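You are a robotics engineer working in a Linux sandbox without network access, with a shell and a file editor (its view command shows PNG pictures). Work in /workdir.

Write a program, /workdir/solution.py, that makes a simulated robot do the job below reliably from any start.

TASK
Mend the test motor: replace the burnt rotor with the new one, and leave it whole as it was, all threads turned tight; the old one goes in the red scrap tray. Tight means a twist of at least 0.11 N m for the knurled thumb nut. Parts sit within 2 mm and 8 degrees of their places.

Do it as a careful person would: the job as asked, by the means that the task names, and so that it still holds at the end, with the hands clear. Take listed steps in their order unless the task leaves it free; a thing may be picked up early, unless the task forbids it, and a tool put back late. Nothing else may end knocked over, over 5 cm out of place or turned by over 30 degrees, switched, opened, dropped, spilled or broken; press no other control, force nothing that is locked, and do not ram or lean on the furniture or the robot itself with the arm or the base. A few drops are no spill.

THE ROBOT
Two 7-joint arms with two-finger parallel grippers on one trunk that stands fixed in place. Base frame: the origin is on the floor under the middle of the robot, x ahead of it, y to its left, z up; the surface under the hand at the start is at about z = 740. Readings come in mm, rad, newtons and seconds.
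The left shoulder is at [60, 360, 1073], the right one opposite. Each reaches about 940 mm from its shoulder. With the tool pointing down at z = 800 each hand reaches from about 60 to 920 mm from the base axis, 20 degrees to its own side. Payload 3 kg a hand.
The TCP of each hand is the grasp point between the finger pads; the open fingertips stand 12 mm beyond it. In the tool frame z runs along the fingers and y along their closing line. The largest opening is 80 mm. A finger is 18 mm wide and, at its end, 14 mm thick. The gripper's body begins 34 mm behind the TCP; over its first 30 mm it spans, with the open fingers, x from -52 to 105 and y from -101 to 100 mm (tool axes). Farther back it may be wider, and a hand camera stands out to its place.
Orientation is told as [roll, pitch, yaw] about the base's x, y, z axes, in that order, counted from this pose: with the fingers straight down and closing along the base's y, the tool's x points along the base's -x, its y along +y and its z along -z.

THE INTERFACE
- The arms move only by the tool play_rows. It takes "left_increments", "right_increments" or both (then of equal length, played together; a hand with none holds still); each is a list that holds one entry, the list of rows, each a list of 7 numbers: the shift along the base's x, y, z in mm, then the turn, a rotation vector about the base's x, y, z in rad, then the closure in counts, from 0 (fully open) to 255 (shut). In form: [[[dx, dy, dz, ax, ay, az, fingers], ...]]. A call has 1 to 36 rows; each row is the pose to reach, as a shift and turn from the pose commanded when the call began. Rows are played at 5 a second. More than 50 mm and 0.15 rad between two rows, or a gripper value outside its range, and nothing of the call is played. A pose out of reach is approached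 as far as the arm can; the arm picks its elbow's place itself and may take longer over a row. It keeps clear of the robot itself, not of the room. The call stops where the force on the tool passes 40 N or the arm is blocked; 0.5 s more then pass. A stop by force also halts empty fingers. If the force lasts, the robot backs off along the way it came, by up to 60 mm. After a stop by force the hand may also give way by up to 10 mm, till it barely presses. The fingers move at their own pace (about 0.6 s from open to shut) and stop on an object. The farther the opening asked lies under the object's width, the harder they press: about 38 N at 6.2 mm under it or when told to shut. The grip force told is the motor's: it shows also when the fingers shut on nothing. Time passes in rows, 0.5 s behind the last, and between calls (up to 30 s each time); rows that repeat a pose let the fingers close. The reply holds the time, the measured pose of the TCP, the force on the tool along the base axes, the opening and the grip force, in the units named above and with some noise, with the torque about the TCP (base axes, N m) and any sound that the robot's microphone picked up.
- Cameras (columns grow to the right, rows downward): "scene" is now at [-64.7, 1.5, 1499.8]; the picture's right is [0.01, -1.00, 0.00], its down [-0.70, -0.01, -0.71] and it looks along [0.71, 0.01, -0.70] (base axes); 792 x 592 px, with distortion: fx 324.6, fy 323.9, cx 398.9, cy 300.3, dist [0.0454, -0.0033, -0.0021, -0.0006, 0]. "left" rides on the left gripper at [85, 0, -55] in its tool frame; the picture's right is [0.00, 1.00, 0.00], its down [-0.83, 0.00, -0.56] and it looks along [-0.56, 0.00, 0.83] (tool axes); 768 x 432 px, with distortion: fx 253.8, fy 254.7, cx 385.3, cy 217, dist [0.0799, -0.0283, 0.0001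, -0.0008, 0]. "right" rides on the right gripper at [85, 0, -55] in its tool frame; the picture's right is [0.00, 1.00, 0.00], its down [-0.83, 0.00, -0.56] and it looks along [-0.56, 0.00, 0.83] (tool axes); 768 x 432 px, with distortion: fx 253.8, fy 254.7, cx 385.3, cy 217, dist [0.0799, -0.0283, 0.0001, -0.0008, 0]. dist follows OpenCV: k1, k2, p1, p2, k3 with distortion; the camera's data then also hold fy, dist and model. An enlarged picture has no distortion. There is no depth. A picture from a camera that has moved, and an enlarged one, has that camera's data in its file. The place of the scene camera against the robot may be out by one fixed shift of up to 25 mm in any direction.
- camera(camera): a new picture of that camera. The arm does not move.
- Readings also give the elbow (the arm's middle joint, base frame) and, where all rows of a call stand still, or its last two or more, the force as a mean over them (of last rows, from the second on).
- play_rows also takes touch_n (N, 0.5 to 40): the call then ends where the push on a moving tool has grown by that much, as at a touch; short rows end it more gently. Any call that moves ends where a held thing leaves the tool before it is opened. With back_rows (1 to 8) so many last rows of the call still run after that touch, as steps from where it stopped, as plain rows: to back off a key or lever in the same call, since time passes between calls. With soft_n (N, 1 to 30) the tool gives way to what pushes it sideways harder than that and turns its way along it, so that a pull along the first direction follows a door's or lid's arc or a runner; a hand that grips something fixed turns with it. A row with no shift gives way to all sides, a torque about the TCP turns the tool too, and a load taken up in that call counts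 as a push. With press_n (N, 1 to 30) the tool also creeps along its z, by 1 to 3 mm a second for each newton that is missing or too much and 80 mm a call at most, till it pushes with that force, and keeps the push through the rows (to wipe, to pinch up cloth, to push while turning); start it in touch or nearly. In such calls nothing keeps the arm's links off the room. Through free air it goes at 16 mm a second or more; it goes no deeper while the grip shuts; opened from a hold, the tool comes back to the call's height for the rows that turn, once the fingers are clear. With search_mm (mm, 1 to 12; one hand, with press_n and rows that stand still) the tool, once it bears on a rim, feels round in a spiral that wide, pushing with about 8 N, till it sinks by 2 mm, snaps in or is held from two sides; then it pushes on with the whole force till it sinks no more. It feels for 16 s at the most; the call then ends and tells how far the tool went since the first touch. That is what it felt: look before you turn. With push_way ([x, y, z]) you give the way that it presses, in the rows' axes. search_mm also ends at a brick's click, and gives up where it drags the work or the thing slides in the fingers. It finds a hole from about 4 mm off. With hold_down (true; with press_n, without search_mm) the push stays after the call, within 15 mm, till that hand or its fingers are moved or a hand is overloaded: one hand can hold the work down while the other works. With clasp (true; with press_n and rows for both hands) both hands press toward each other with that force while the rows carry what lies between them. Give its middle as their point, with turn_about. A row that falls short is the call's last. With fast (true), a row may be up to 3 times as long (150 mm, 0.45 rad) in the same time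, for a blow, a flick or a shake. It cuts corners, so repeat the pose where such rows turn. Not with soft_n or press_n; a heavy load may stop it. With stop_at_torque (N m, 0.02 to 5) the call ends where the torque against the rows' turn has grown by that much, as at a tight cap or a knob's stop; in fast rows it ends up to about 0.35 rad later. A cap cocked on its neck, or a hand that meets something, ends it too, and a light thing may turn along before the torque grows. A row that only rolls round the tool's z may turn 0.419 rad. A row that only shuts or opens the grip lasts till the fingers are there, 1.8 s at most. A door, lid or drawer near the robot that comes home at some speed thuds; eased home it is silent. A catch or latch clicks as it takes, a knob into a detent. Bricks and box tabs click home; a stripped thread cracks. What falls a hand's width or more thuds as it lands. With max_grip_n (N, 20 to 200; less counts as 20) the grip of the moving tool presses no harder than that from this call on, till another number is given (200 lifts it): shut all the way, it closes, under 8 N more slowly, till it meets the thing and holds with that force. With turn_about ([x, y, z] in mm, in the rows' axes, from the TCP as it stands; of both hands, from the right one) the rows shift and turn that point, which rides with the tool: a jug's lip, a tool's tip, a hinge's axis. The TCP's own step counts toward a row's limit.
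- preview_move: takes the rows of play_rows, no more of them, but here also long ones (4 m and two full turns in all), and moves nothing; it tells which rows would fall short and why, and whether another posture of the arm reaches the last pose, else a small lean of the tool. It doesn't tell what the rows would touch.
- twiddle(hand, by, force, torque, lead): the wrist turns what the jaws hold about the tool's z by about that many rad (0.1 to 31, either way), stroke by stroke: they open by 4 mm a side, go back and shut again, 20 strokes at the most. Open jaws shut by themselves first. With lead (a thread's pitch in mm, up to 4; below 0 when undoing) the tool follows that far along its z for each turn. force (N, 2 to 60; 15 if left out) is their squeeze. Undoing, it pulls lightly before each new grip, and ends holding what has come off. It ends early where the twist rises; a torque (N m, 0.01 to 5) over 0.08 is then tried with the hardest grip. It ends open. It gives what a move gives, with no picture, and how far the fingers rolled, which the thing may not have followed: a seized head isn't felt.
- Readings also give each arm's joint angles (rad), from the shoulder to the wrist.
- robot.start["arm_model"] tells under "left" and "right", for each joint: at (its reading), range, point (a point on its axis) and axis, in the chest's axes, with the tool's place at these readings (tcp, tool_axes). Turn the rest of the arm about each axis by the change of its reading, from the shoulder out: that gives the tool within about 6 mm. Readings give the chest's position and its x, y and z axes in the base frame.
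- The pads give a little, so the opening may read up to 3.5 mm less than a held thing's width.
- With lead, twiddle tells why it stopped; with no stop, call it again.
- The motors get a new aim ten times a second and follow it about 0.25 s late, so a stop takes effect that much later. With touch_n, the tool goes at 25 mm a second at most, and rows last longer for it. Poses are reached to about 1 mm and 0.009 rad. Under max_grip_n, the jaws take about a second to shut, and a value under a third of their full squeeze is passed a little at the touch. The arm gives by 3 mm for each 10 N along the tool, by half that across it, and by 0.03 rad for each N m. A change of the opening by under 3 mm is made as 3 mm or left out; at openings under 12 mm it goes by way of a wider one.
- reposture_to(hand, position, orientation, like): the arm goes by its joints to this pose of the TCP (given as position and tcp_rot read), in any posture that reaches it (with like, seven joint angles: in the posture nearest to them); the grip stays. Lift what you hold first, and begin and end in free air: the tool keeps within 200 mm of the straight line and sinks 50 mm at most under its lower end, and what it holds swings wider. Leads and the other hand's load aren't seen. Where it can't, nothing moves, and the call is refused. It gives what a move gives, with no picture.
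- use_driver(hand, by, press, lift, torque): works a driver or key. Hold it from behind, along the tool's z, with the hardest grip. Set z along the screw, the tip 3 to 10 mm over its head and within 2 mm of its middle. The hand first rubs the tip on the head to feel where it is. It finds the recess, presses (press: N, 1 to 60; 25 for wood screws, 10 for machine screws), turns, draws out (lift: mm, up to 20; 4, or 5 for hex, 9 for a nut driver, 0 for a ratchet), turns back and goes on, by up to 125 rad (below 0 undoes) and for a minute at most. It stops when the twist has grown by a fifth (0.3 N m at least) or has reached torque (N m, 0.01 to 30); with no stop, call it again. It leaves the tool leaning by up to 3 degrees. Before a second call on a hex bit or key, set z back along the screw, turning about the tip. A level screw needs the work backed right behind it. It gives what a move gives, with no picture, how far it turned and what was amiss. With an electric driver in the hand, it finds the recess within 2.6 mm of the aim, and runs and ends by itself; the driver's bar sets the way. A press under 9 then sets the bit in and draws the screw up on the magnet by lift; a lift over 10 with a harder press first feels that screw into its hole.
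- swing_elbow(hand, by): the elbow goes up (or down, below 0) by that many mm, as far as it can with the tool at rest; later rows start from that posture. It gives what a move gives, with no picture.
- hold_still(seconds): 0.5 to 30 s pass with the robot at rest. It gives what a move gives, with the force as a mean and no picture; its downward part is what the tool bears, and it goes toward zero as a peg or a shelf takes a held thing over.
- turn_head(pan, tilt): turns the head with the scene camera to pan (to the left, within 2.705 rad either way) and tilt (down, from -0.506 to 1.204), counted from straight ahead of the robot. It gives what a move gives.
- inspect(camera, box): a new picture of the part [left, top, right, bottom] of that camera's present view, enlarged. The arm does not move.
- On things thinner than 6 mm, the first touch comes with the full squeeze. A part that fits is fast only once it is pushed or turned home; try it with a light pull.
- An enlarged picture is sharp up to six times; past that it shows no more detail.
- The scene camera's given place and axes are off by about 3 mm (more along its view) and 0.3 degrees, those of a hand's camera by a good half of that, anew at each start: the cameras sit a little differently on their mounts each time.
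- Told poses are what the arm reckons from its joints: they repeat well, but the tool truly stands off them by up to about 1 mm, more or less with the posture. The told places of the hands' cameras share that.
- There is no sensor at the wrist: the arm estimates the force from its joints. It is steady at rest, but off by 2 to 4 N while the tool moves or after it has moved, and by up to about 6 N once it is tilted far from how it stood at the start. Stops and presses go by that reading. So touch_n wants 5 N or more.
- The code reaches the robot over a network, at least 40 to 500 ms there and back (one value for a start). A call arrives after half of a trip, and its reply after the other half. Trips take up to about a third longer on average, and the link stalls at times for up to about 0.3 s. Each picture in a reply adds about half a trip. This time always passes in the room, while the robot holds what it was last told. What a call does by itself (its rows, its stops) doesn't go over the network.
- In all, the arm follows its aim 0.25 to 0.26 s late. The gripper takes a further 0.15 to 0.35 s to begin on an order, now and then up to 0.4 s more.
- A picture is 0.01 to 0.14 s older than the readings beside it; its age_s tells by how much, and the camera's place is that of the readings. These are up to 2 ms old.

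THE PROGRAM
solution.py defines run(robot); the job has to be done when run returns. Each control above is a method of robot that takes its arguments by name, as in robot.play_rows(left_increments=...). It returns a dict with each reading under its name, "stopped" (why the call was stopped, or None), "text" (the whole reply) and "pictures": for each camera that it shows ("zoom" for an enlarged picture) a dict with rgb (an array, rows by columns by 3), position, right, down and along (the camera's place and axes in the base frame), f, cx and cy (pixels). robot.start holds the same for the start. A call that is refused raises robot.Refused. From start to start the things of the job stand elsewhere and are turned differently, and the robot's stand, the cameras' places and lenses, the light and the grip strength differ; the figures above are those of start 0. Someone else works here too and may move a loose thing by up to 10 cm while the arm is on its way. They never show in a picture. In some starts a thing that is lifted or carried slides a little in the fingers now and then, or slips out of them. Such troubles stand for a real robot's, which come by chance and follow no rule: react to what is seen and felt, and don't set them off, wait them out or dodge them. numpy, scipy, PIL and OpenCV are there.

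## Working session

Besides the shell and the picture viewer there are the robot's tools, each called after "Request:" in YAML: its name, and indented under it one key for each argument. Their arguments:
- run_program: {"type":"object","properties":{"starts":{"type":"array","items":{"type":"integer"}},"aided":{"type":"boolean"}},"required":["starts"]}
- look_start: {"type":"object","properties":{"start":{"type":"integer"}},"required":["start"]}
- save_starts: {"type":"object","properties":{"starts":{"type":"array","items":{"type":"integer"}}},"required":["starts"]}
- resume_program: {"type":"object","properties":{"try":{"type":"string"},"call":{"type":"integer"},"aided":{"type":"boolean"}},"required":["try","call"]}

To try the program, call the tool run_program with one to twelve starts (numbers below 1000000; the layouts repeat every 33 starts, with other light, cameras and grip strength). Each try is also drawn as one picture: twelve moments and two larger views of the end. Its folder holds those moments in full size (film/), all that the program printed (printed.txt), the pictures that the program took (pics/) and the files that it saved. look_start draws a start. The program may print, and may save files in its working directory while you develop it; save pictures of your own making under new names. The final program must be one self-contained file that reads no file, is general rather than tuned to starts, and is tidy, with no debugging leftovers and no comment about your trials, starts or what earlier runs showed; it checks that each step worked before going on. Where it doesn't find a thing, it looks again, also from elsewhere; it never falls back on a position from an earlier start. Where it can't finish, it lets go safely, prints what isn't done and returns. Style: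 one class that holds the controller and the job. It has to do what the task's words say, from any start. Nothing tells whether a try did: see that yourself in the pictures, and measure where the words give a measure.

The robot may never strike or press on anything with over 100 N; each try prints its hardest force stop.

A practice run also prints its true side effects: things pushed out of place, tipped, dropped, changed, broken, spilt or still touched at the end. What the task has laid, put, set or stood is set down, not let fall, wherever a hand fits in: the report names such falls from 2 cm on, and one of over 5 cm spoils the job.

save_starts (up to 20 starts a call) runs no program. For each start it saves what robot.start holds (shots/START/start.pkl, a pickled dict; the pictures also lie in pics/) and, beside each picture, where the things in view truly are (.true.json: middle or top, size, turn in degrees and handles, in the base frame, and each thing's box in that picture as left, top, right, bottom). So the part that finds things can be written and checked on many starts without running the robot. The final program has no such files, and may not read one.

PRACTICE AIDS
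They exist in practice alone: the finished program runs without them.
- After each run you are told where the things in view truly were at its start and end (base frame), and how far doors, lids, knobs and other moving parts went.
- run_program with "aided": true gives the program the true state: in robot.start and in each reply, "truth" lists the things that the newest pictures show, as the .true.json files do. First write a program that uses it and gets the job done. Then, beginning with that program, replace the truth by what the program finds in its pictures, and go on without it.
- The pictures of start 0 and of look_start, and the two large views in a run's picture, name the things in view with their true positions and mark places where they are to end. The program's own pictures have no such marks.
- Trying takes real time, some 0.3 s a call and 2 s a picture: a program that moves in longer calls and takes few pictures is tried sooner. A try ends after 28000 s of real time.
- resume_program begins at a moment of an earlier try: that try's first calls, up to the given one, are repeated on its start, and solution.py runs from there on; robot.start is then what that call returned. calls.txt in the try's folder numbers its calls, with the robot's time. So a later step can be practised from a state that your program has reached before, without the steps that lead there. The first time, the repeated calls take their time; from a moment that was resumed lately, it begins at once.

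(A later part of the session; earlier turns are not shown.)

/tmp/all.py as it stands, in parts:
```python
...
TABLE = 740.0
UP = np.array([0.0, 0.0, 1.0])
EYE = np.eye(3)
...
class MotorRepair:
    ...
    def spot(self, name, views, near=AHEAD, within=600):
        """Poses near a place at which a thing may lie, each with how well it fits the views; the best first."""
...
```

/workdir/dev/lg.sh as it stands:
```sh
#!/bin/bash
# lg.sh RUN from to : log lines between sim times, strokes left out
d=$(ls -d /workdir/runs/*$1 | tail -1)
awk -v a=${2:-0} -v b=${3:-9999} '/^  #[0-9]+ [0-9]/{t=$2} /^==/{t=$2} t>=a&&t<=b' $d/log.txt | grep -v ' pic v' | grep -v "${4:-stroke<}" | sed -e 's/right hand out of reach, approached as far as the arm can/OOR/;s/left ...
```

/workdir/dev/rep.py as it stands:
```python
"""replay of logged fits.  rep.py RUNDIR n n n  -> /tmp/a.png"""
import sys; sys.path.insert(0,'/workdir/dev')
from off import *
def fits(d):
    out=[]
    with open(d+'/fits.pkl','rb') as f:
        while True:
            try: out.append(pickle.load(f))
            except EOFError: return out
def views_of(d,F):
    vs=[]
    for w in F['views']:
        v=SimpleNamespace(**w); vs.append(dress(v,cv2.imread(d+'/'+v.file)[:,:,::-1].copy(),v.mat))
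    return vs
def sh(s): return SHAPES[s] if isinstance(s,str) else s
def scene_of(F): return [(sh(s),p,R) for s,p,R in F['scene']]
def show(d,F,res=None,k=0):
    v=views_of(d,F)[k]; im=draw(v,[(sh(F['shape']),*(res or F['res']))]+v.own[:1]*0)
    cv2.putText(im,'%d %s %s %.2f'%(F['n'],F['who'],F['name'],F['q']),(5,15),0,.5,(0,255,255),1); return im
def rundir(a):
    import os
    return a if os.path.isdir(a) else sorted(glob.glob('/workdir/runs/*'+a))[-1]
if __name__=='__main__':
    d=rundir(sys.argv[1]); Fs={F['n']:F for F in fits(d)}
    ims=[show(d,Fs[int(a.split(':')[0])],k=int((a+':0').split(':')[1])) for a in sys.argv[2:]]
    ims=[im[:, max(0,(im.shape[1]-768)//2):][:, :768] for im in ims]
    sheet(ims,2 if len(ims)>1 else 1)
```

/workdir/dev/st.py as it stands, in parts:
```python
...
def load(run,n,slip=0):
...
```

Request:
run_program:
  starts: [112,113,114,115,116,117,118,119,120,121,122,123]
  aided: true

```text
start 112: the program ran to its end; ended at 711 s after 325 calls; force stops 0; side effects: none; picture: runs/033_start112/film.png
truly, at the start (base frame, mm): motor frame middle [720.0, -70.0, 798.0], turned 90.0 degrees; field stator middle [720.0, -70.0, 793.0], turned 90.0 degrees; new rotor middle [810.0, -9.0, 754.0], turned -44.0 degrees; bearing bridge middle [720.0, -70.0, 827.0], turned 90.0 degrees; knurled thumb nut middle [720.0, -103.0, 848.0], turned 90.0 degrees; knurled thumb nut middle [720.0, -37.0, 848.0], turned 90.0 degrees; burnt rotor middle [720.0, -70.0, 798.0], turned 90.0 degrees; red scrap tray top [720.0, 155.0, 743.0], turned 90.0 degrees; red scrap tray middle [720.0, 155.0, 760.0], turned 90.0 degrees; leaflet middle [509.0, 23.0, 873.0], turned 82.0 degrees; rotor holder middle [720.0, -250.0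, 748.0], turned 90.0 degrees
truly, at the end (base frame, mm): motor frame middle [720.0, -70.0, 798.0], turned 89.0 degrees; field stator middle [719.0, -69.0, 793.0], turned 86.0 degrees; new rotor middle [720.0, -69.0, 798.0], turned -170.0 degrees; bearing bridge middle [719.0, -69.0, 827.0], turned 89.0 degrees; knurled thumb nut middle [720.0, -103.0, 848.0], turned -98.0 degrees; knurled thumb nut middle [720.0, -37.0, 848.0], turned -141.0 degrees; burnt rotor middle [733.0, 161.0, 758.0], turned -147.0 degrees; red scrap tray top [720.0, 155.0, 743.0], turned 90.0 degrees; rotor holder middle [720.0, -250.0, 748.0], turned 90.0 degrees
Trouble at 267: the burnt rotor is not where it was
The motor is mended.
sim t 711.3 calls 325 pics 42 cpu 29

start 113: the program ran to its end; ended at 747 s after 318 calls; force stops 0; side effects: none; picture: runs/033_start113/film.png
truly, at the start (base frame, mm): motor frame middle [720.0, 30.0, 798.0], turned 90.0 degrees; field stator middle [720.0, 30.0, 793.0], turned 90.0 degrees; new rotor middle [786.0, 83.0, 757.0], turned -96.0 degrees; bearing bridge middle [720.0, 30.0, 827.0], turned 90.0 degrees; knurled thumb nut middle [720.0, -3.0, 848.0], turned 90.0 degrees; knurled thumb nut middle [720.0, 63.0, 848.0], turned 90.0 degrees; burnt rotor middle [720.0, 30.0, 798.0], turned 90.0 degrees; red scrap tray top [720.0, 255.0, 743.0], turned 90.0 degrees; leaflet middle [487.0, 13.0, 873.0], turned 93.0 degrees; red scrap tray middle [720.0, 255.0, 760.0], turned 90.0 degrees; rotor holder middle [720.0, -150.0, 748.0], turned 90.0 degrees
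truly, at the end (base frame, mm): motor frame middle [720.0, 30.0, 798.0], turned 90.0 degrees; field stator middle [720.0, 31.0, 793.0], turned 90.0 degrees; new rotor middle [720.0, 30.0, 798.0], turned -22.0 degrees; bearing bridge middle [719.0, 30.0, 827.0], turned 89.0 degrees; knurled thumb nut middle [720.0, -3.0, 848.0], turned -93.0 degrees; knurled thumb nut middle [720.0, 63.0, 848.0], turned -145.0 degrees; burnt rotor middle [732.0, 256.0, 758.0], turned -1.0 degrees; red scrap tray top [720.0, 255.0, 743.0], turned 90.0 degrees; red scrap tray middle [720.0, 255.0, 760.0], turned 90.0 degrees
Trouble at 296: the burnt rotor is not where it was
Trouble at 575: the right nut is not where it was
The motor is mended.
sim t 747.1 calls 318 pics 48 cpu 40

start 114: the program ran to its end; ended at 698 s after 225 calls; force stops 0; side effects: none; picture: runs/033_start114/film.png
truly, at the start (base frame, mm): motor frame middle [770.0, 30.0, 798.0], turned 90.0 degrees; field stator middle [770.0, 30.0, 793.0], turned 90.0 degrees; new rotor middle [707.0, 85.0, 754.0], turned 175.0 degrees; bearing bridge middle [770.0, 30.0, 827.0], turned 90.0 degrees; knurled thumb nut middle [770.0, -3.0, 848.0], turned 90.0 degrees; knurled thumb nut middle [770.0, 63.0, 848.0], turned 90.0 degrees; burnt rotor middle [770.0, 30.0, 798.0], turned 90.0 degrees; red scrap tray top [770.0, 255.0, 743.0], turned 90.0 degrees; leaflet middle [553.0, 42.0, 873.0], turned 93.0 degrees; rotor holder middle [770.0, -150.0, 748.0], turned 90.0 degrees; red scrap tray middle [770.0, 255.0, 760.0], turned 90.0 degrees
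truly, at the end (base frame, mm): motor frame middle [770.0, 29.0, 798.0], turned 90.0 degrees; field stator middle [771.0, 30.0, 793.0], turned 89.0 degrees; new rotor middle [770.0, 29.0, 798.0], turned -6.0 degrees; bearing bridge middle [909.0, -78.0, 751.0], turned 27.0 degrees; knurled thumb nut middle [720.0, 390.0, 746.0], turned -16.0 degrees; knurled thumb nut middle [780.0, 391.0, 746.0], turned -27.0 degrees; burnt rotor middle [768.0, 256.0, 758.0], turned -180.0 degrees; red scrap tray top [770.0, 255.0, 743.0], turned 90.0 degrees; red scrap tray middle [770.0, 255.0, 760.0], turned 90.0 degrees
Trouble at 413: the bridge is not where it was
Trouble at 424: the bridge lies where no hand can take it
Trouble at 468: the bridge lies where no hand can take it
Trouble at 509: the bridge lies where no hand can take it
Trouble at 546: the bridge lies where no hand can take it
Trouble at 588: the bridge lies where no hand can take it
Trouble at 628: the bridge lies where no hand can take it
Trouble at 667: the bridge lies where no hand can take it
Not done: put on the bridge, tighten the left nut, tighten the right nut
sim t 697.4 calls 225 pics 50 cpu 201

start 115: the program ran to its end; ended at 727 s after 334 calls; force stops 0; side effects: none; picture: runs/033_start115/film.png
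truly, at the start (base frame, mm): motor frame middle [770.0, -20.0, 798.0], turned 90.0 degrees; field stator middle [770.0, -20.0, 793.0], turned 90.0 degrees; new rotor middle [690.0, 46.0, 754.0], turned 118.0 degrees; bearing bridge middle [770.0, -20.0, 827.0], turned 90.0 degrees; knurled thumb nut middle [770.0, -53.0, 848.0], turned 90.0 degrees; knurled thumb nut middle [770.0, 13.0, 848.0], turned 90.0 degrees; burnt rotor middle [770.0, -20.0, 798.0], turned 90.0 degrees; red scrap tray top [770.0, 205.0, 743.0], turned 90.0 degrees; leaflet middle [526.0, -20.0, 873.0], turned 90.0 degrees; rotor holder middle [770.0, -200.0, 748.0], turned 90.0 degrees; red scrap tray middle [770.0, 205.0, 760.0], turned 90.0 degrees
truly, at the end (base frame, mm): motor frame middle [770.0, -20.0, 798.0], turned 89.0 degrees; field stator middle [769.0, -20.0, 793.0], turned 93.0 degrees; new rotor middle [770.0, -20.0, 798.0], turned 14.0 degrees; bearing bridge middle [770.0, -20.0, 827.0], turned 90.0 degrees; knurled thumb nut middle [770.0, -53.0, 848.0], turned -37.0 degrees; knurled thumb nut middle [770.0, 13.0, 848.0], turned -149.0 degrees; burnt rotor middle [774.0, 203.0, 758.0], turned 0.0 degrees; red scrap tray top [770.0, 205.0, 743.0], turned 90.0 degrees; red scrap tray middle [770.0, 205.0, 760.0], turned 90.0 degrees; rotor holder middle [770.0, -200.0, 748.0], turned 90.0 degrees
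Trouble at 316: the new rotor has slipped from the fingers
The motor is mended.
sim t 726.6 calls 334 pics 43 cpu 26

start 116: the program ran to its end; ended at 777 s after 328 calls; force stops 0; side effects: none; picture: runs/033_start116/film.png
truly, at the start (base frame, mm): motor frame middle [720.0, -120.0, 798.0], turned 90.0 degrees; field stator middle [720.0, -120.0, 793.0], turned 90.0 degrees; new rotor middle [817.0, -57.0, 754.0], turned 51.0 degrees; bearing bridge middle [720.0, -120.0, 827.0], turned 90.0 degrees; knurled thumb nut middle [720.0, -153.0, 848.0], turned 90.0 degrees; knurled thumb nut middle [720.0, -87.0, 848.0], turned 90.0 degrees; burnt rotor middle [720.0, -120.0, 798.0], turned 90.0 degrees; red scrap tray top [720.0, 105.0, 743.0], turned 90.0 degrees; leaflet middle [494.0, -199.0, 873.0], turned 83.0 degrees; red scrap tray middle [720.0, 105.0, 760.0], turned 90.0 degrees; rotor holder middle [720.0, -300.0, 748.0], turned 90.0 degrees
truly, at the end (base frame, mm): motor frame middle [720.0, -120.0, 798.0], turned 89.0 degrees; field stator middle [720.0, -120.0, 793.0], turned 101.0 degrees; new rotor middle [720.0, -120.0, 798.0], turned 107.0 degrees; bearing bridge middle [720.0, -121.0, 827.0], turned 89.0 degrees; knurled thumb nut middle [720.0, -153.0, 848.0], turned -51.0 degrees; knurled thumb nut middle [720.0, -87.0, 848.0], turned -156.0 degrees; burnt rotor middle [718.0, 103.0, 758.0], turned 31.0 degrees; red scrap tray top [720.0, 105.0, 743.0], turned 90.0 degrees; leaflet middle [494.0, -199.0, 873.0], turned 83.0 degrees; rotor holder middle [720.0, -300.0, 748.0], turned 90.0 degrees
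Trouble at 308: the new rotor could not be gripped
The motor is mended.
sim t 777.0 calls 328 pics 43 cpu 30

start 117: the program ran to its end; ended at 779 s after 321 calls; force stops 0; side effects: none; picture: runs/033_start117/film.png
truly, at the start (base frame, mm): motor frame middle [770.0, 30.0, 798.0], turned 90.0 degrees; field stator middle [770.0, 30.0, 793.0], turned 90.0 degrees; new rotor middle [675.0, -178.0, 754.0], turned 146.0 degrees; bearing bridge middle [770.0, 30.0, 827.0], turned 90.0 degrees; knurled thumb nut middle [770.0, -3.0, 848.0], turned 90.0 degrees; knurled thumb nut middle [770.0, 63.0, 848.0], turned 90.0 degrees; burnt rotor middle [770.0, 30.0, 798.0], turned 90.0 degrees; red scrap tray top [770.0, 255.0, 743.0], turned 90.0 degrees; leaflet middle [549.0, 128.0, 873.0], turned 82.0 degrees; rotor holder middle [770.0, -150.0, 748.0], turned 90.0 degrees; red scrap tray middle [770.0, 255.0, 760.0], turned 90.0 degrees
truly, at the end (base frame, mm): motor frame middle [770.0, 30.0, 798.0], turned 89.0 degrees; field stator middle [770.0, 30.0, 793.0], turned 89.0 degrees; new rotor middle [770.0, 30.0, 798.0], turned 170.0 degrees; bearing bridge middle [770.0, 30.0, 827.0], turned 89.0 degrees; knurled thumb nut middle [770.0, -3.0, 848.0], turned -55.0 degrees; knurled thumb nut middle [770.0, 63.0, 848.0], turned -162.0 degrees; burnt rotor middle [772.0, 253.0, 758.0], turned 0.0 degrees; red scrap tray top [770.0, 255.0, 743.0], turned 90.0 degrees; leaflet middle [549.0, 128.0, 873.0], turned 82.0 degrees; red scrap tray middle [770.0, 255.0, 760.0], turned 90.0 degrees
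The motor is mended.
sim t 778.8 calls 321 pics 39 cpu 20

start 118: the program ran to its end; ended at 694 s after 320 calls; force stops 0; side effects: none; picture: runs/033_start118/film.png
truly, at the start (base frame, mm): motor frame middle [720.0, 30.0, 798.0], turned 90.0 degrees; field stator middle [720.0, 30.0, 793.0], turned 90.0 degrees; new rotor middle [825.0, 11.0, 754.0], turned -53.0 degrees; bearing bridge middle [720.0, 30.0, 827.0], turned 90.0 degrees; knurled thumb nut middle [720.0, -3.0, 848.0], turned 90.0 degrees; knurled thumb nut middle [720.0, 63.0, 848.0], turned 90.0 degrees; burnt rotor middle [720.0, 30.0, 798.0], turned 90.0 degrees; red scrap tray top [720.0, 255.0, 743.0], turned 90.0 degrees; leaflet middle [540.0, -67.0, 873.0], turned 94.0 degrees; rotor holder middle [720.0, -150.0, 748.0], turned 90.0 degrees; red scrap tray middle [720.0, 255.0, 760.0], turned 90.0 degrees
truly, at the end (base frame, mm): motor frame middle [720.0, 30.0, 798.0], turned 89.0 degrees; field stator middle [720.0, 30.0, 793.0], turned 89.0 degrees; new rotor middle [720.0, 30.0, 798.0], turned -26.0 degrees; bearing bridge middle [720.0, 30.0, 827.0], turned 89.0 degrees; knurled thumb nut middle [720.0, -3.0, 848.0], turned -47.0 degrees; knurled thumb nut middle [720.0, 63.0, 848.0], turned -167.0 degrees; burnt rotor middle [719.0, 254.0, 758.0], turned -180.0 degrees; red scrap tray top [720.0, 255.0, 743.0], turned 90.0 degrees; red scrap tray middle [720.0, 255.0, 760.0], turned 90.0 degrees
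The motor is mended.
sim t 693.5 calls 320 pics 39 cpu 23

start 119: the program ran to its end; ended at 689 s after 318 calls; force stops 0; side effects: none; picture: runs/033_start119/film.png
truly, at the start (base frame, mm): motor frame middle [770.0, -70.0, 798.0], turned 90.0 degrees; field stator middle [770.0, -70.0, 793.0], turned 90.0 degrees; new rotor middle [764.0, 50.0, 754.0], turned -75.0 degrees; bearing bridge middle [770.0, -70.0, 827.0], turned 90.0 degrees; knurled thumb nut middle [770.0, -103.0, 848.0], turned 90.0 degrees; knurled thumb nut middle [770.0, -37.0, 848.0], turned 90.0 degrees; burnt rotor middle [770.0, -70.0, 798.0], turned 90.0 degrees; red scrap tray top [770.0, 155.0, 743.0], turned 90.0 degrees; leaflet middle [553.0, 5.0, 873.0], turned 98.0 degrees; rotor holder middle [770.0, -250.0, 748.0], turned 90.0 degrees; red scrap tray middle [770.0, 155.0, 760.0], turned 90.0 degrees
truly, at the end (base frame, mm): motor frame middle [770.0, -70.0, 798.0], turned 89.0 degrees; field stator middle [769.0, -71.0, 793.0], turned 92.0 degrees; new rotor middle [770.0, -70.0, 798.0], turned -168.0 degrees; bearing bridge middle [770.0, -71.0, 827.0], turned 90.0 degrees; knurled thumb nut middle [770.0, -103.0, 848.0], turned -49.0 degrees; knurled thumb nut middle [770.0, -37.0, 848.0], turned -168.0 degrees; burnt rotor middle [770.0, 155.0, 758.0], turned 1.0 degrees; red scrap tray top [770.0, 155.0, 743.0], turned 90.0 degrees; rotor holder middle [770.0, -250.0, 748.0], turned 90.0 degrees
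The motor is mended.
sim t 688.5 calls 318 pics 40 cpu 28

start 120: the program ran to its end; ended at 624 s after 298 calls; force stops 0; side effects: none; picture: runs/033_start120/film.png
truly, at the start (base frame, mm): motor frame middle [720.0, -120.0, 798.0], turned 90.0 degrees; field stator middle [720.0, -120.0, 793.0], turned 90.0 degrees; new rotor middle [635.0, -120.0, 754.0], turned 27.0 degrees; bearing bridge middle [720.0, -120.0, 827.0], turned 90.0 degrees; knurled thumb nut middle [720.0, -153.0, 848.0], turned 90.0 degrees; knurled thumb nut middle [720.0, -87.0, 848.0], turned 90.0 degrees; burnt rotor middle [720.0, -120.0, 798.0], turned 90.0 degrees; red scrap tray top [720.0, 105.0, 743.0], turned 90.0 degrees; red scrap tray middle [720.0, 105.0, 760.0], turned 90.0 degrees; rotor holder middle [720.0, -300.0, 748.0], turned 90.0 degrees; leaflet middle [484.0, -116.0, 873.0], turned 90.0 degrees
truly, at the end (base frame, mm): motor frame middle [720.0, -120.0, 798.0], turned 90.0 degrees; field stator middle [719.0, -120.0, 793.0], turned 88.0 degrees; new rotor middle [720.0, -120.0, 798.0], turned -177.0 degrees; bearing bridge middle [720.0, -120.0, 827.0], turned 89.0 degrees; knurled thumb nut middle [720.0, -153.0, 848.0], turned -46.0 degrees; knurled thumb nut middle [720.0, -87.0, 848.0], turned -125.0 degrees; burnt rotor middle [719.0, 112.0, 758.0], turned 119.0 degrees; red scrap tray top [720.0, 105.0, 743.0], turned 90.0 degrees; rotor holder middle [720.0, -300.0, 748.0], turned 90.0 degrees; leaflet middle [484.0, -116.0, 873.0], turned 90.0 degrees
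The motor is mended.
sim t 624.5 calls 298 pics 39 cpu 20

start 121: the program ran to its end; ended at 26 s after 13 calls; force stops 0; side effects: none; picture: runs/033_start121/film.png
truly, at the start (base frame, mm): motor frame middle [720.0, 80.0, 798.0], turned 90.0 degrees; field stator middle [720.0, 80.0, 793.0], turned 90.0 degrees; new rotor middle [651.0, 16.0, 754.0], turned 173.0 degrees; bearing bridge middle [720.0, 80.0, 827.0], turned 90.0 degrees; knurled thumb nut middle [720.0, 47.0, 848.0], turned 90.0 degrees; knurled thumb nut middle [720.0, 113.0, 848.0], turned 90.0 degrees; burnt rotor middle [720.0, 80.0, 798.0], turned 90.0 degrees; red scrap tray top [720.0, 305.0, 743.0], turned 90.0 degrees; rotor holder middle [720.0, -100.0, 748.0], turned 90.0 degrees; leaflet middle [510.0, 38.0, 873.0], turned 89.0 degrees; red scrap tray middle [720.0, 305.0, 760.0], turned 90.0 degrees
truly, at the end (base frame, mm): motor frame middle [720.0, 80.0, 798.0], turned 90.0 degrees; field stator middle [720.0, 80.0, 793.0], turned 90.0 degrees; new rotor middle [651.0, 16.0, 754.0], turned 173.0 degrees; bearing bridge middle [720.0, 80.0, 827.0], turned 90.0 degrees; knurled thumb nut middle [720.0, 47.0, 848.0], turned 90.0 degrees; knurled thumb nut middle [720.0, 113.0, 848.0], turned 90.0 degrees; burnt rotor middle [720.0, 80.0, 798.0], turned 90.0 degrees; red scrap tray top [720.0, 305.0, 743.0], turned 90.0 degrees; red scrap tray middle [720.0, 305.0, 760.0], turned 90.0 degrees
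Trouble at 19: no hand reaches the left nut
Trouble at 19: no hand reaches the left nut
Trouble at 19: no hand reaches the left nut
Trouble at 19: no hand reaches the left nut
Trouble at 19: no hand reaches the left nut
Trouble at 19: no hand reaches the left nut
Trouble at 19: no hand reaches the left nut
Trouble at 19: no hand reaches the left nut
Not done: take off the left nut, take off the right nut, take off the bridge, scrap the burnt rotor, put in the new rotor, put on the bridge, tighten the left nut, tighten the right nut
sim t 26.4 calls 13 pics 5 cpu 8

start 122: the program ran to its end; ended at 1959 s after 625 calls; force stops 0; side effects: none; picture: runs/033_start122/film.png
truly, at the start (base frame, mm): motor frame middle [720.0, -20.0, 798.0], turned 90.0 degrees; field stator middle [720.0, -20.0, 793.0], turned 90.0 degrees; new rotor middle [643.0, -132.0, 754.0], turned -77.0 degrees; bearing bridge middle [720.0, -20.0, 827.0], turned 90.0 degrees; knurled thumb nut middle [720.0, -53.0, 848.0], turned 90.0 degrees; knurled thumb nut middle [720.0, 13.0, 848.0], turned 90.0 degrees; burnt rotor middle [720.0, -20.0, 798.0], turned 90.0 degrees; red scrap tray top [720.0, 205.0, 743.0], turned 90.0 degrees; rotor holder middle [720.0, -200.0, 748.0], turned 90.0 degrees; leaflet middle [482.0, -30.0, 873.0], turned 90.0 degrees; red scrap tray middle [720.0, 205.0, 760.0], turned 90.0 degrees
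truly, at the end (base frame, mm): motor frame middle [720.0, -21.0, 798.0], turned 90.0 degrees; field stator middle [720.0, -21.0, 793.0], turned 90.0 degrees; new rotor middle [689.0, -336.0, 754.0], turned 180.0 degrees; bearing bridge middle [811.0, -301.0, 757.0], turned 90.0 degrees; knurled thumb nut middle [811.0, -210.0, 746.0], turned -69.0 degrees; knurled thumb nut middle [811.0, -150.0, 746.0], turned -59.0 degrees; burnt rotor middle [715.0, 217.0, 758.0], turned -62.0 degrees; red scrap tray top [720.0, 205.0, 743.0], turned 90.0 degrees; red scrap tray middle [720.0, 205.0, 760.0], turned 90.0 degrees; rotor holder middle [720.0, -200.0, 748.0], turned 90.0 degrees
Trouble at 248: the burnt rotor has slipped from the fingers
Trouble at 289: the burnt rotor is not where it was
Trouble at 353: the new rotor has slipped from the fingers
Trouble at 504: the new rotor has slipped from the fingers
Trouble at 831: the new rotor has slipped from the fingers
Trouble at 929: the new rotor has slipped from the fingers
Trouble at 1072: the new rotor has slipped from the fingers
Trouble at 1445: the new rotor can't be taken in hand
Trouble at 1575: the new rotor has slipped from the fingers
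Trouble at 1954: the new rotor can't be taken in hand
Not done: put in the new rotor, put on the bridge, tighten the left nut, tighten the right nut
sim t 1958.8 calls 625 pics 140 cpu 2537

start 123: the program ran to its end; ended at 720 s after 310 calls; force stops 0; side effects: none; picture: runs/033_start123/film.png
truly, at the start (base frame, mm): motor frame middle [720.0, 80.0, 798.0], turned 90.0 degrees; field stator middle [720.0, 80.0, 793.0], turned 90.0 degrees; new rotor middle [618.0, -128.0, 754.0], turned -104.0 degrees; bearing bridge middle [720.0, 80.0, 827.0], turned 90.0 degrees; knurled thumb nut middle [720.0, 47.0, 848.0], turned 90.0 degrees; knurled thumb nut middle [720.0, 113.0, 848.0], turned 90.0 degrees; burnt rotor middle [720.0, 80.0, 798.0], turned 90.0 degrees; red scrap tray top [720.0, 305.0, 743.0], turned 90.0 degrees; leaflet middle [496.0, 169.0, 873.0], turned 85.0 degrees; rotor holder middle [720.0, -100.0, 748.0], turned 90.0 degrees; red scrap tray middle [720.0, 305.0, 760.0], turned 90.0 degrees
truly, at the end (base frame, mm): motor frame middle [720.0, 80.0, 798.0], turned 89.0 degrees; field stator middle [720.0, 79.0, 793.0], turned 88.0 degrees; new rotor middle [720.0, 79.0, 798.0], turned -12.0 degrees; bearing bridge middle [719.0, 79.0, 827.0], turned 89.0 degrees; knurled thumb nut middle [720.0, 47.0, 848.0], turned -46.0 degrees; knurled thumb nut middle [720.0, 113.0, 848.0], turned 172.0 degrees; burnt rotor middle [723.0, 307.0, 758.0], turned 178.0 degrees; red scrap tray top [720.0, 305.0, 743.0], turned 90.0 degrees; red scrap tray middle [720.0, 305.0, 760.0], turned 90.0 degrees; leaflet middle [496.0, 169.0, 873.0], turned 85.0 degrees
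The motor is mended.
sim t 719.7 calls 310 pics 39 cpu 20
```

```bash
cd /workdir/dev; ls /workdir/runs/033_start116 | grep -v '^v0' | head; ls /workdir/runs/033_start116/pics | head -5; W=200 ./lg.sh 033_start121 0 30 | head -50
```

```text
calls.txt
film
film.png
fits.pkl
log.pkl
log.txt
pics
printed.txt
solution.py
000_left.json
000_left.png
000_right.json
000_right.png
000_scene.json
 #1 1.1 rise l 1 [495.7,306.3,1088.0] [0.0,0.0,0.0] F [0.1,0.0,0.1] w 49.9 0.2 0.07 0.101 
 #2 2.5 rise r 1 [658.5,-229.0,1079.9] [0.0,0.0,-0.002] F [1.3,2.4,1.2] w 49.9 0.0 0.084 0.227 
 #3 4.3 travel<survey r 5 [585.0,-170.5,1079.7] [0.0,0.0,-0.002] F [1.7,1.6,0.9] w 49.9 0.0 0.143 0.351 
 #4 6.6 travel<survey l 7 [584.7,169.6,1080.3] [0.0,0.0,0.0] F [0.1,0.5,0.0] w 49.9 0.2 0.211 0.353 
 mount left [-0.05 -0.09 0.98]
 mount right [-0.54 0.06 -1.1 ]
 fit1 spot leaflet q 0.41 at [592.1 30. 740. ] z [-0. -0. 1.] moved [14. 4.8 0. ] [ 0. -0. 0.04] ERR [ 82.1 -8. -133. ] tilt 0
 fit2 spot leaflet q 0.41 at [591.2 29.6 740. ] z [-0. -0. 1.] moved [12.9 5.2 0. ] [ 0. -0. 0.04] ERR [ 81.2 -8.4 -133. ] tilt 0
 fit3 spot leaflet q 0.12 at [707.8 155.8 740. ] z [0. 0. 1.] moved [0.7 0.2 0. ] [-0. 0. -0.] ERR [ 197.8 117.8 -133. ] tilt 0
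 fit4 spot tray q 0.72 at [720.3 304.8 740. ] z [0. 0. 1.] moved [-2.7 1.3 -0. ] [-0. 0. -0.] ERR [ 0.3 -0.2 -0. ] tilt 0
 fit5 spot tray q 0.71 at [720.2 304.9 740. ] z [0. 0. 1.] moved [-1.4 0.6 -0. ] [-0. 0. -0.01] ERR [ 0.2 -0.1 -0. ] tilt 0
 fit6 spot tray q 0.44 at [735.1 318.6 740. ] z [0. 0. 1.] moved [4.6 6.9 0. ] [-0. 0. 0.08] ERR [15.1 13.6 0. ] tilt 0
 fit7 spot whole q 0.74 at [720.5 79.3 740. ] z [-0. -0. 1.] moved [ 1.5 -0. 0. ] [ 0. -0. 0.02] ERR [ 0.4 -0.7 0. ] tilt 0
 fit8 spot whole q 0.73 at [720.5 79.4 740. ] z [-0. -0. 1.] moved [ 0.1 0.6 -0. ] [ 0. -0. -0.02] ERR [ 0.5 -0.6 -0. ] tilt 0
 fit9 spot whole q 0.80 at [ 486.1 -114.1 740. ] z [ 0. -0. 1.] moved [ 0. -0.2 0. ] [0. 0. 0.06] ERR [-233.9 -194.1 0. ] tilt 0
 fit10 spot holder q 0.69 at [ 720.3 -100.9 740.1] z [-0. -0. 1.] moved [ 0.1 -0.1 0.1] [ 0. -0. -0.02] ERR [ 0.3 -0.9 0.1] tilt 0
 fit11 spot holder q 0.70 at [ 720.3 -100.9 740.1] z [-0. -0. 1.] moved [-0.6 -0.8 0.1] [ 0. -0. 0.03] ERR [ 0.3 -0.9 0.1] tilt 0
 fit12 spot holder q 0.46 at [ 715.7 -106. 740. ] z [0. 0. 1.] moved [-3.6 -3.1 0. ] [-0. 0. -0.03] ERR [-4.3 -6. 0. ] tilt 0
 fit13 spot new rotor q 0.72 at [650. 9.4 755.6] z [ 0.11 0.99 -0. ] moved [ 1.9 -0.4 0.6] [-0.08 0.01 -0.01] ERR [-0.3 -0.6 1.6] tilt 90
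 fit14 spot new rotor q 0.66 at [650.1 9.3 754.2] z [ 0.12 0.99 -0. ] moved [ 0.1 -0.1 0.1] [-0. 0. -0.01] ERR [-0.1 -0.7 0.2] tilt 90
 fit15 spot new rotor q 0.67 at [649.9 9.3 755.5] z [ 0.12 0.99 -0.03] moved [0.3 0.1 0.7] [0.03 0. 0.01] ERR [-0.4 -0.7 1.3] tilt 90
 fit16 spot new rotor q 0.66 at [650.1 9.3 754.2] z [ 0.12 0.99 -0. ] moved [0.2 0. 0.1] [-0. 0. -0.] ERR [-0.2 -0.7 0.2] tilt 90
 fit17 spot new rotor q 0.47 at [650.4 12.4 755.4] z [-0.05 -0.98 -0.17] moved [ 3.2 -2.5 1. ] [-0.1 0.01 -0.12] ERR [-0.9 -9.6 0.4] tilt 90
 fit18 spot new rotor q 0.46 at [650.3 9.9 754.2] z [-0.1 -0.99 -0. ] moved [-0.1 -2.6 0. ] [ 0. -0. -0.05] ERR [ -1.4 -12.2 0.2] tilt 90
 fit19 spot new rotor q 0.16 at [708.1 97.8 760.7] z [0.65 0.75 0.09] moved [-2.9 0.3 -0.3] [-0. 0. -0.02] ERR [61.1 86.4 7.3] tilt 90
 fit20 spot new rotor q 0.17 at [709.9 100.5 754.1] z [ 0.66 0.75 -0. ] moved [1.8 2.7 0. ] [-0. 0. -0.01] ERR [62.9 89.1 0.1] tilt 90
 fit21 spot new rotor q 0.12 at [729.3 94.7 756.6] z [ 0.06 -1. -0.02] moved [ 0.5 0. -0.5] [-0.01 -0. 0.03] ERR [78.6 72.7 2.4] tilt 90
 fit22 spot new rotor q 0.14 at [729.4 94.3 754.1] z [ 0.05 -1. 0. ] moved [ 0.1 -0.4 -0. ] [-0. -0. -0.01] ERR [78.7 72.2 0.1] tilt 90
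 fit23 spot new rotor q 0.45 at [649.9 10.2 755.7] z [-0.11 -0.99 -0.03] moved [1.8 0.4 0.7] [-0.05 0.01 -0. ] ERR [ -1.7 -11.9 1.5] tilt 90
 fit24 spot new rotor q 0.47 at [650.3 9.9 754.2] z [-0.11 -0.99 0. ] moved [ 0.4 -0.3 0. ] [-0. -0. 0.] ERR [ -1.4 -12.2 0.2] tilt 90
 fit25 spot new rotor q 0.45 at [649.9 9.9 755.5] z [-0.11 -0.99 0.01] moved [0.3 0.7 0.8] [ 0.05 -0. 0.01] ERR [ -1.8 -12.2 1.6] tilt 90
 fit26 spot new rotor q 0.46 at [650.3 9.8 754.2] z [-0.11 -0.99 0. ] moved [ 0.4 -0. 0. ] [-0. -0. 0.] ERR [ -1.4 -12.2 0.2] tilt 90
 fit27 spot new rotor q 0.66 at [650.1 11. 755.5] z [0.07 0.99 0.1 ] moved [ 2.9 -4. 1. ] [-0.17 0.01 -0.13] ERR [-0.5 1. 2. ] tilt 90
 fit28 spot new rotor q 0.63 at [650.2 9.4 754.2] z [ 0.12 0.99 -0. ] moved [ 0.1 -1.5 0.1] [-0. 0. -0.05] ERR [-0.1 -0.5 0.2] tilt 90
 fit29 spot new rotor q 0.13 at [710.9 99.5 760.8] z [-0.66 -0.75 -0.1 ] moved [-0.1 1.9 -0.1] [ 0.01 -0. -0.03] ERR [55.9 78.9 6.2] tilt 90
 fit30 spot new rotor q 0.13 at [710.5 101.7 754.1] z [-0.67 -0.74 -0. ] moved [-0.4 2.2 -0. ] [ 0. -0. -0.02] ERR [55.4 81.2 0.1] tilt 90
 fit31 spot new rotor q 0.10 at [729.6 94.8 756.9] z [-0.02 1. 0.04] moved [ 0.8 0.1 -0.2] [ 0. 0. -0.01] ERR [78.4 84.9 3.1] tilt 90
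 fit32 spot new rotor q 0.11 at [728.4 93.3 754.1] z [-0.05 1. -0. ] moved [-1.2 -1.5 -0. ] [-0. -0. 0.03] ERR [77.1 83.4 0.1] tilt 90
 fit33 spot new rotor q 0.00 at [ 486.1 -114.1 795.3] z [-0. 0. 1.] moved [0. 0. 0.] [0. 0. 0.] ERR [-164.9 -130.1 47.4] tilt 90
 #9 15.8 travel<take_turn l 9 [600.1,440.7,1080.2] [0.0,0.0,0.002] F [1.0,-0.8,-0.5] w 49.9 0.2 -0.045 -0.147 
 #10 18.8 travel<lookout r 10 [686.5,9.4,854.2] [0.0,0.349,0.007] F [2.9,1.3,1.9] w 49.9 0.1 0.18 0.499 
 fit34 spot new rotor q 0.67 at [650.5 9.8 754.6] z [ 0.12 0.99 -0.01] moved [0.7 0. 0.5] [-0.04 0.01 -0.01] ERR [ 0.2 -0.1 0.6] tilt 90
 fit35 spot new rotor q 0.66 at [650.6 10. 754.1] z [ 0.12 0.99 -0. ] moved [ 0.1 0.2 -0. ] [-0. -0. 0.] ERR [0.4 0. 0.1] tilt 90
 fit36 spot new rotor q 0.65 at [650.4 9.7 755.1] z [ 0.13 0.99 -0.02] moved [-0.3 -0.3 1. ] [ 0.07 -0.02 0.01] ERR [ 0.2 -0.3 1. ] tilt 90
 fit37 spot new rotor q 0.65 at [650.6 10. 754.1] z [ 0.12 0.99 -0. ] moved [ 0.2 0.3 -0. ] [-0. -0. 0.] ERR [0.4 0. 0.1] tilt 90
 fit38 spot new rotor q 0.44 at [650.4 10.7 755.8] z [-0.12 -0.99 -0.07] moved [ 2.2 -4.5 -0.1] [-0.24 0.02 -0.13] ERR [ -1.3 -11.3 1.3] tilt 90
 fit39 spot new rotor q 0.43 at [650.5 10.1 754.1] z [-0.12 -0.99 -0. ] moved [ 0.1 -0.6 -0. ] [ 0. -0. -0.] ERR [ -1.2 -11.9 0.1] tilt 90
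 fit40 spot new rotor q 0.09 at [704.6 59.5 768.8] z [ 0.94 -0.09 -0.32] moved [-0.3 0.1 -0.7] [-0.02 -0.03 -0.07] ERR [59.4 42.9 12.9] tilt 90
 fit41 spot new rotor q 0.06 at [703. 58.6 754.1] z [ 1. -0.06 0. ] moved [-1.6 -0.9 -0. ] [-0. -0. 0.03] ERR [58.1 42.2 0.1] tilt 90
 fit42 spot new rotor q 0.13 at [672.5 55.1 773.7] z [-0.66 -0.67 -0.34] moved [-3.1 0.5 3.3] [ 0.03 -0.02 -0.02] ERR [17.4 35. 17.6] tilt 90
```

```bash
cd /workdir/dev; export OMP_NUM_THREADS=1; for d in /workdir/runs/03[13]_*; do echo -n "${d: -3} "; grep 'spot leaflet' $d/log.txt | sort -k6 -r | head -1 | sed 's/  */ /g' | cut -d' ' -f6,7- | sed 's/z \[[^]]*\]//' | cut -c1-130; done; python rep.py 033_start121 1 9
```

```text
100 0.99 at [618.7 -19.2 740.1]  moved [ 4.4 -0.9 0.1] [0. 0. 0.01] ERR [ 99.7 -2.2 -132.9] tilt 0
101 0.96 at [576.2 -53. 740. ]  moved [ 2.4 -1.9 0. ] [-0. 0. -0.02] ERR [ 98.2 4. -133. ] tilt 0
102 0.97 at [576.4 49. 740. ]  moved [7.7 6.6 0. ] [0. 0. 0.05] ERR [ 97.4 -1. -133. ] tilt 0
103 0.10 at [736.7 114. 740. ]  moved [ 1.2 -0.6 0. ] [0. 0. 0.01] ERR [ 260.7 134. -133. ] tilt 0
104 0.84 at [572.9 79.7 740.1]  moved [1. 8.8 0.1] [-0. 0. 0.01] ERR [ 96.9 -0.3 -132.9] tilt 0
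105 1.00 at [625. 30.2 740. ]  moved [13.6 2.3 0. ] [ 0. -0. 0.03] ERR [ 99. 0.2 -133. ] tilt 0
106 0.55 at [614.4 64.1 740. ]  moved [ 3.2 -17.5 0. ] [ 0. -0. -0.06] ERR [ 97.4 1.1 -133. ] tilt 0
107 0.07 at [739. 156.4 740. ]  moved [0.9 0.8 0. ] [-0. 0. 0.02] ERR [ 269. 133.4 -133. ] tilt 0
108 1.00 at [603.2 21.2 740.1]  moved [19.6 9.9 0.1] [0. 0. 0.09] ERR [ 98.2 -6.8 -132.9] tilt 0
109 0.69 at [620.5 42.1 740.1]  moved [0.2 0.7 0.1] [0. 0. 0.01] ERR [ 95.5 4.1 -132.9] tilt 0
110 0.85 at [ 570.3 -102.9 740.1]  moved [ -0. -12.2 0.1] [ 0. 0. -0.03] ERR [ 98.3 -2.9 -132.9] tilt 0
111 0.76 at [ 618. -172.6 740. ]  moved [ 1.7 -13.1 0. ] [ 0. 0. -0.02] ERR [ 99. -6.6 -133. ] tilt 0
112 0.86 at [605. 8.3 740. ]  moved [4.2 0.1 0. ] [0. 0. 0.01] ERR [ 96. -14.7 -133. ] tilt 0
113 0.07 at [738.7 155.3 740. ]  moved [-0. 0.5 -0. ] [-0. -0. 0.03] ERR [ 251.7 142.3 -133. ] tilt 0
114 0.11 at [747.9 120.1 740. ]  moved [-1.8 1.2 0. ] [-0. -0. 0.] ERR [ 194.9 78.1 -133. ] tilt 0
115 0.99 at [624.3 -19.7 740.1]  moved [20.6 -0.1 0.1] [ 0. 0. -0.08] ERR [ 98.3 0.3 -132.9] tilt 0
116 0.87 at [ 593.1 -209.2 740. ]  moved [ 6.4 -18.2 0. ] [ 0. -0. -0.04] ERR [ 99.1 -10.2 -133. ] tilt 0
117 0.77 at [645.4 109.2 740. ]  moved [ 5.2 10.4 0. ] [-0. -0. 0.01] ERR [ 96.4 -18.8 -133. ] tilt 0
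118 0.12 at [733.9 166.8 740. ]  moved [-2.9 11.8 0. ] [-0. -0. -0.] ERR [ 193.9 233.8 -133. ] tilt 0
119 0.78 at [651.7 19.9 740. ]  moved [10.8 3.6 0. ] [0. 0. 0.04] ERR [ 98.7 14.9 -133. ] tilt 0
120 0.84 at [ 582. -116.1 740.1]  moved [ 3.5 -13.9 0.1] [ 0. 0. -0.04] ERR [ 98. -0.1 -132.9] tilt 0
121 0.12 at [707.8 155.8 740. ]  moved [0.7 0.2 0. ] [-0. 0. -0.] ERR [ 197.8 117.8 -133. ] tilt 0
122 0.99 at [579.3 -29.7 740.1]  moved [14. 36.4 0.1] [-0. 0. 0.12] ERR [ 97.3 0.3 -132.9] tilt 0
123 0.91 at [593.7 159.2 740.1]  moved [ 7. 16.7 0.1] [0. 0. 0.04] ERR [ 97.7 -9.8 -132.9] tilt 0
```

View /tmp/a.png

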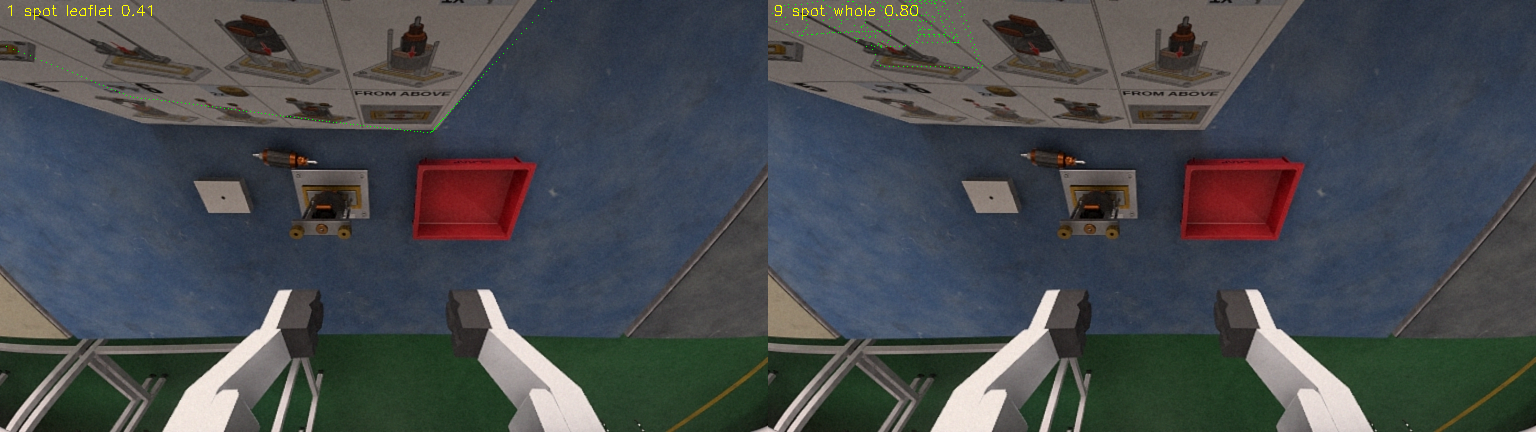

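```bash
cd /workdir/dev; cat rep.py st.py; grep -c . /workdir/runs/033_start121/log.txt; python - <<'E'
import pickle
f=open('/workdir/runs/033_start121/fits.pkl','rb'); r=pickle.load(f); print(r['truth'])
E
```

```text
"""replay of logged fits.  rep.py RUNDIR n n n  -> /tmp/a.png"""
import sys; sys.path.insert(0,'/workdir/dev')
from off import *
def fits(d):
    out=[]
    with open(d+'/fits.pkl','rb') as f:
        while True:
            try: out.append(pickle.load(f))
            except EOFError: return out
def views_of(d,F):
    vs=[]
    for w in F['views']:
        v=SimpleNamespace(**w); vs.append(dress(v,cv2.imread(d+'/'+v.file)[:,:,::-1].copy(),v.mat))
    return vs
def sh(s): return SHAPES[s] if isinstance(s,str) else s
def scene_of(F): return [(sh(s),p,R) for s,p,R in F['scene']]
def show(d,F,res=None,k=0):
    v=views_of(d,F)[k]; im=draw(v,[(sh(F['shape']),*(res or F['res']))]+v.own[:1]*0)
    cv2.putText(im,'%d %s %s %.2f'%(F['n'],F['who'],F['name'],F['q']),(5,15),0,.5,(0,255,255),1); return im
def rundir(a):
    import os
    return a if os.path.isdir(a) else sorted(glob.glob('/workdir/runs/*'+a))[-1]
if __name__=='__main__':
    d=rundir(sys.argv[1]); Fs={F['n']:F for F in fits(d)}
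    ims=[show(d,Fs[int(a.split(':')[0])],k=int((a+':0').split(':')[1])) for a in sys.argv[2:]]
    ims=[im[:, max(0,(im.shape[1]-768)//2):][:, :768] for im in ims]
    sheet(ims,2 if len(ims)>1 else 1)
"""load(run, fitno) -> stand-in controller in the state of a real run just after that fit"""
import sys; _a=sys.argv; sys.argv=['x']; exec(open('/workdir/dev/fake.py').read().split("if __name__")[0]); sys.argv=_a
V=True; T0=time.time()
def items(fn):
    f=open(fn,'rb')
    while True:
        try: yield pickle.load(f)
        except EOFError: return
def load(run,n,slip=0):
    global F
    d=glob.glob('/workdir/runs/*'+run)[-1]; st=int(run.split('start')[1])
    rec=next(r for r in items(d+'/fits.pkl') if r['n']==n)
    F=Fake(st%33,slip,0); W={k:(p,R) for k,p,R in rec['scene']}; W[rec['name']]=squared(rec['name'],rec['res']) if rec['name'] in SEATS else rec['res']
    F.W=dict(W); F.gap={k:0. for k in NUTS if k in W and W[k][0][2]>840}
    l=[x[3] for x in items(d+'/log.pkl') if x[3]['t']<=rec['t']][-1]
    F.st.update({k:v for k,v in l.items() if k not in ('truth',)})
    j=Blind(F); j.state=F.st; j.things=dict(W); j.missing={}; j.laid={'burnt rotor'}
    for h in HANDS: j.reset_aim(h); j.opening[h]=j.width(h); j.cameras[h].mat=0
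    return j
86
{'name': 'leaflet', 'centre': [510.0, 38.0, 873.0], 'size': [420.0, 193.0, 265.0], 'yaw': 89.0, 'tilt': 0, 'foot_top_z': [740.0, 1005.0]}
```

```bash
cd /workdir/dev; export OMP_NUM_THREADS=1; head -30 off.py; cat > sv.py <<'E'
"""survey test on logged views: sv.py pattern"""
from rep import *
import time
class J(MotorRepair):
    def __init__(s): s.things={'table':(UP*TABLE,EYE)}
for d in sorted(x for p in sys.argv[1:] for x in glob.glob('/workdir/runs/'+p)):
    try: Fs=fits(d)
    except Exception: continue
    if not Fs or Fs[0]['name']!='leaflet': continue
    views=views_of(d,Fs[0]); j=J(); s=d[-12:]; t0=time.time()
    for v in views: v.own=v.own[:1]
    for name in ('leaflet','tray','whole','holder'):
        T=next((F['truth'] for F in Fs if F['name']==name and F['truth']),None)
        r=j.spot(name,views)
        if not r or not T: s+=' %s none'%name; continue
        (p,R),q=r[0]; j.things['motor' if name=='whole' else name]=(p,R)
        if name=='whole': j.things['base']=(p,R)
        c=p-R[:,0]*98*(name=='leaflet'); e=np.linalg.norm((c-T['centre'])[:2]); y=(np.degrees(np.arctan2(R[1,0],R[0,0]))+90-T['yaw']+90)%180-90
        q2=max([qq for (pp,RR),qq in r if np.linalg.norm(pp-p)>30],default=0)
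        s+=' | %s %.2f/%.2f e%.0f y%.0f%s'%(name[:2],q,q2,e,y,' !!' if e>6 or abs(y)>2 and name!='holder' else '')
    print(s,'%.0fs'%(time.time()-t0),flush=True)
E
(python sv.py '02[678]*' > /tmp/o1 2>&1 &); python sv.py '03[13]*' > /tmp/o2 2>&1; sleep 20; cat /tmp/o1 /tmp/o2 | cut -c1-130 | awk '/!!/||$4+0<0.7'; cat /tmp/o1 /tmp/o2 | wc -l
```

```text
"""offline helpers"""
import sys,glob,numpy as np,cv2,pickle,time
sys.path.insert(0,'/workdir/dev'); import viz
src=''.join(open(f).read() for f in sorted(glob.glob('/workdir/dev/src/*.py')))
open('/tmp/all.py','w').write(src); exec(compile(src,'/tmp/all.py','exec'))
np.set_printoptions(precision=2,suppress=True,linewidth=200)
STARTS=[0,2,5,9,10,13,14,20,21,25,29,31]
def dress(v,rgb,mat=None):
    v.raw=rgb; v.rgb=cv2.GaussianBlur(rgb.astype(np.float32),(0,0),0.8); v.mat=mat_tones(v) if mat is None else mat; v.shares=colour_shares(v.rgb,v.mat); return v
def draw(view,scene,up=1,col=(0,255,0),im=None):
    if im is None: im=cv2.resize(view.raw[:,:,::-1],None,fx=up,fy=up,interpolation=cv2.INTER_CUBIC)
    for sh,p,R in scene:
        if sh.radius>1000: continue
        P,_=outline(view,sh,p,R,np.linalg.norm(p-view.place)/view.focal[0]*3/up)
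        px,d=project(view,P); ok=(d>5)&(px>0).all(1)&(px<view.size).all(1); P,px,d=P[ok],px[ok],d[ok]
        if not len(P): continue
        dd,_,_=cast(view.place,(P-view.place)/d[:,None],scene)
        for u,v in ((px[dd>d-.3]+.5)*up-.5).round().astype(int):
            if v<im.shape[0] and u<im.shape[1]: im[v,u]=col
    return im
def sheet(ims,cols,out='/tmp/a.png'):
    h=max(i.shape[0] for i in ims); w=max(i.shape[1] for i in ims); S=np.zeros((h*-(-len(ims)//cols),w*cols,3),np.uint8)
    for k,i in enumerate(ims): S[k//cols*h:k//cols*h+i.shape[0],k%cols*w:k%cols*w+i.shape[1]]=i
    cv2.imwrite(out,S)
def pose_of(last,h): return np.array(last[h+'_position']),Rotation.from_euler('xyz',last[h+'_tcp_rot']).as_matrix()@DOWN
/028_start55 | le 0.43/0.19 e12 y-4 !! | tr 0.64/0.00 e1 y0 | wh 0.71/0.00 e1 y-0 | ho 0.74/0.00 e2 y0 3s
031_start106 | le 0.30/0.20 e20 y-7 !! | tr 0.70/0.00 e1 y0 | wh 0.96/0.75 e286 y-1 !! | ho 0.87/0.00 e2 y0 3s
031_start109 | le 0.27/0.00 e34 y-11 !! | tr 0.62/0.00 e3 y0 | wh 0.60/0.23 e3 y0 holder none 2s
033_start119 | le 0.33/0.28 e33 y-6 !! | tr 0.65/0.00 e2 y-0 | wh 0.70/0.00 e2 y-0 | ho 0.95/0.00 e2 y0 3s
033_start121 | le 0.41/0.12 e15 y-5 !! | tr 0.72/0.00 e0 y0 | wh 0.80/0.74 e304 y1 !! | ho 0.70/0.00 e1 y-0 3s
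34
```

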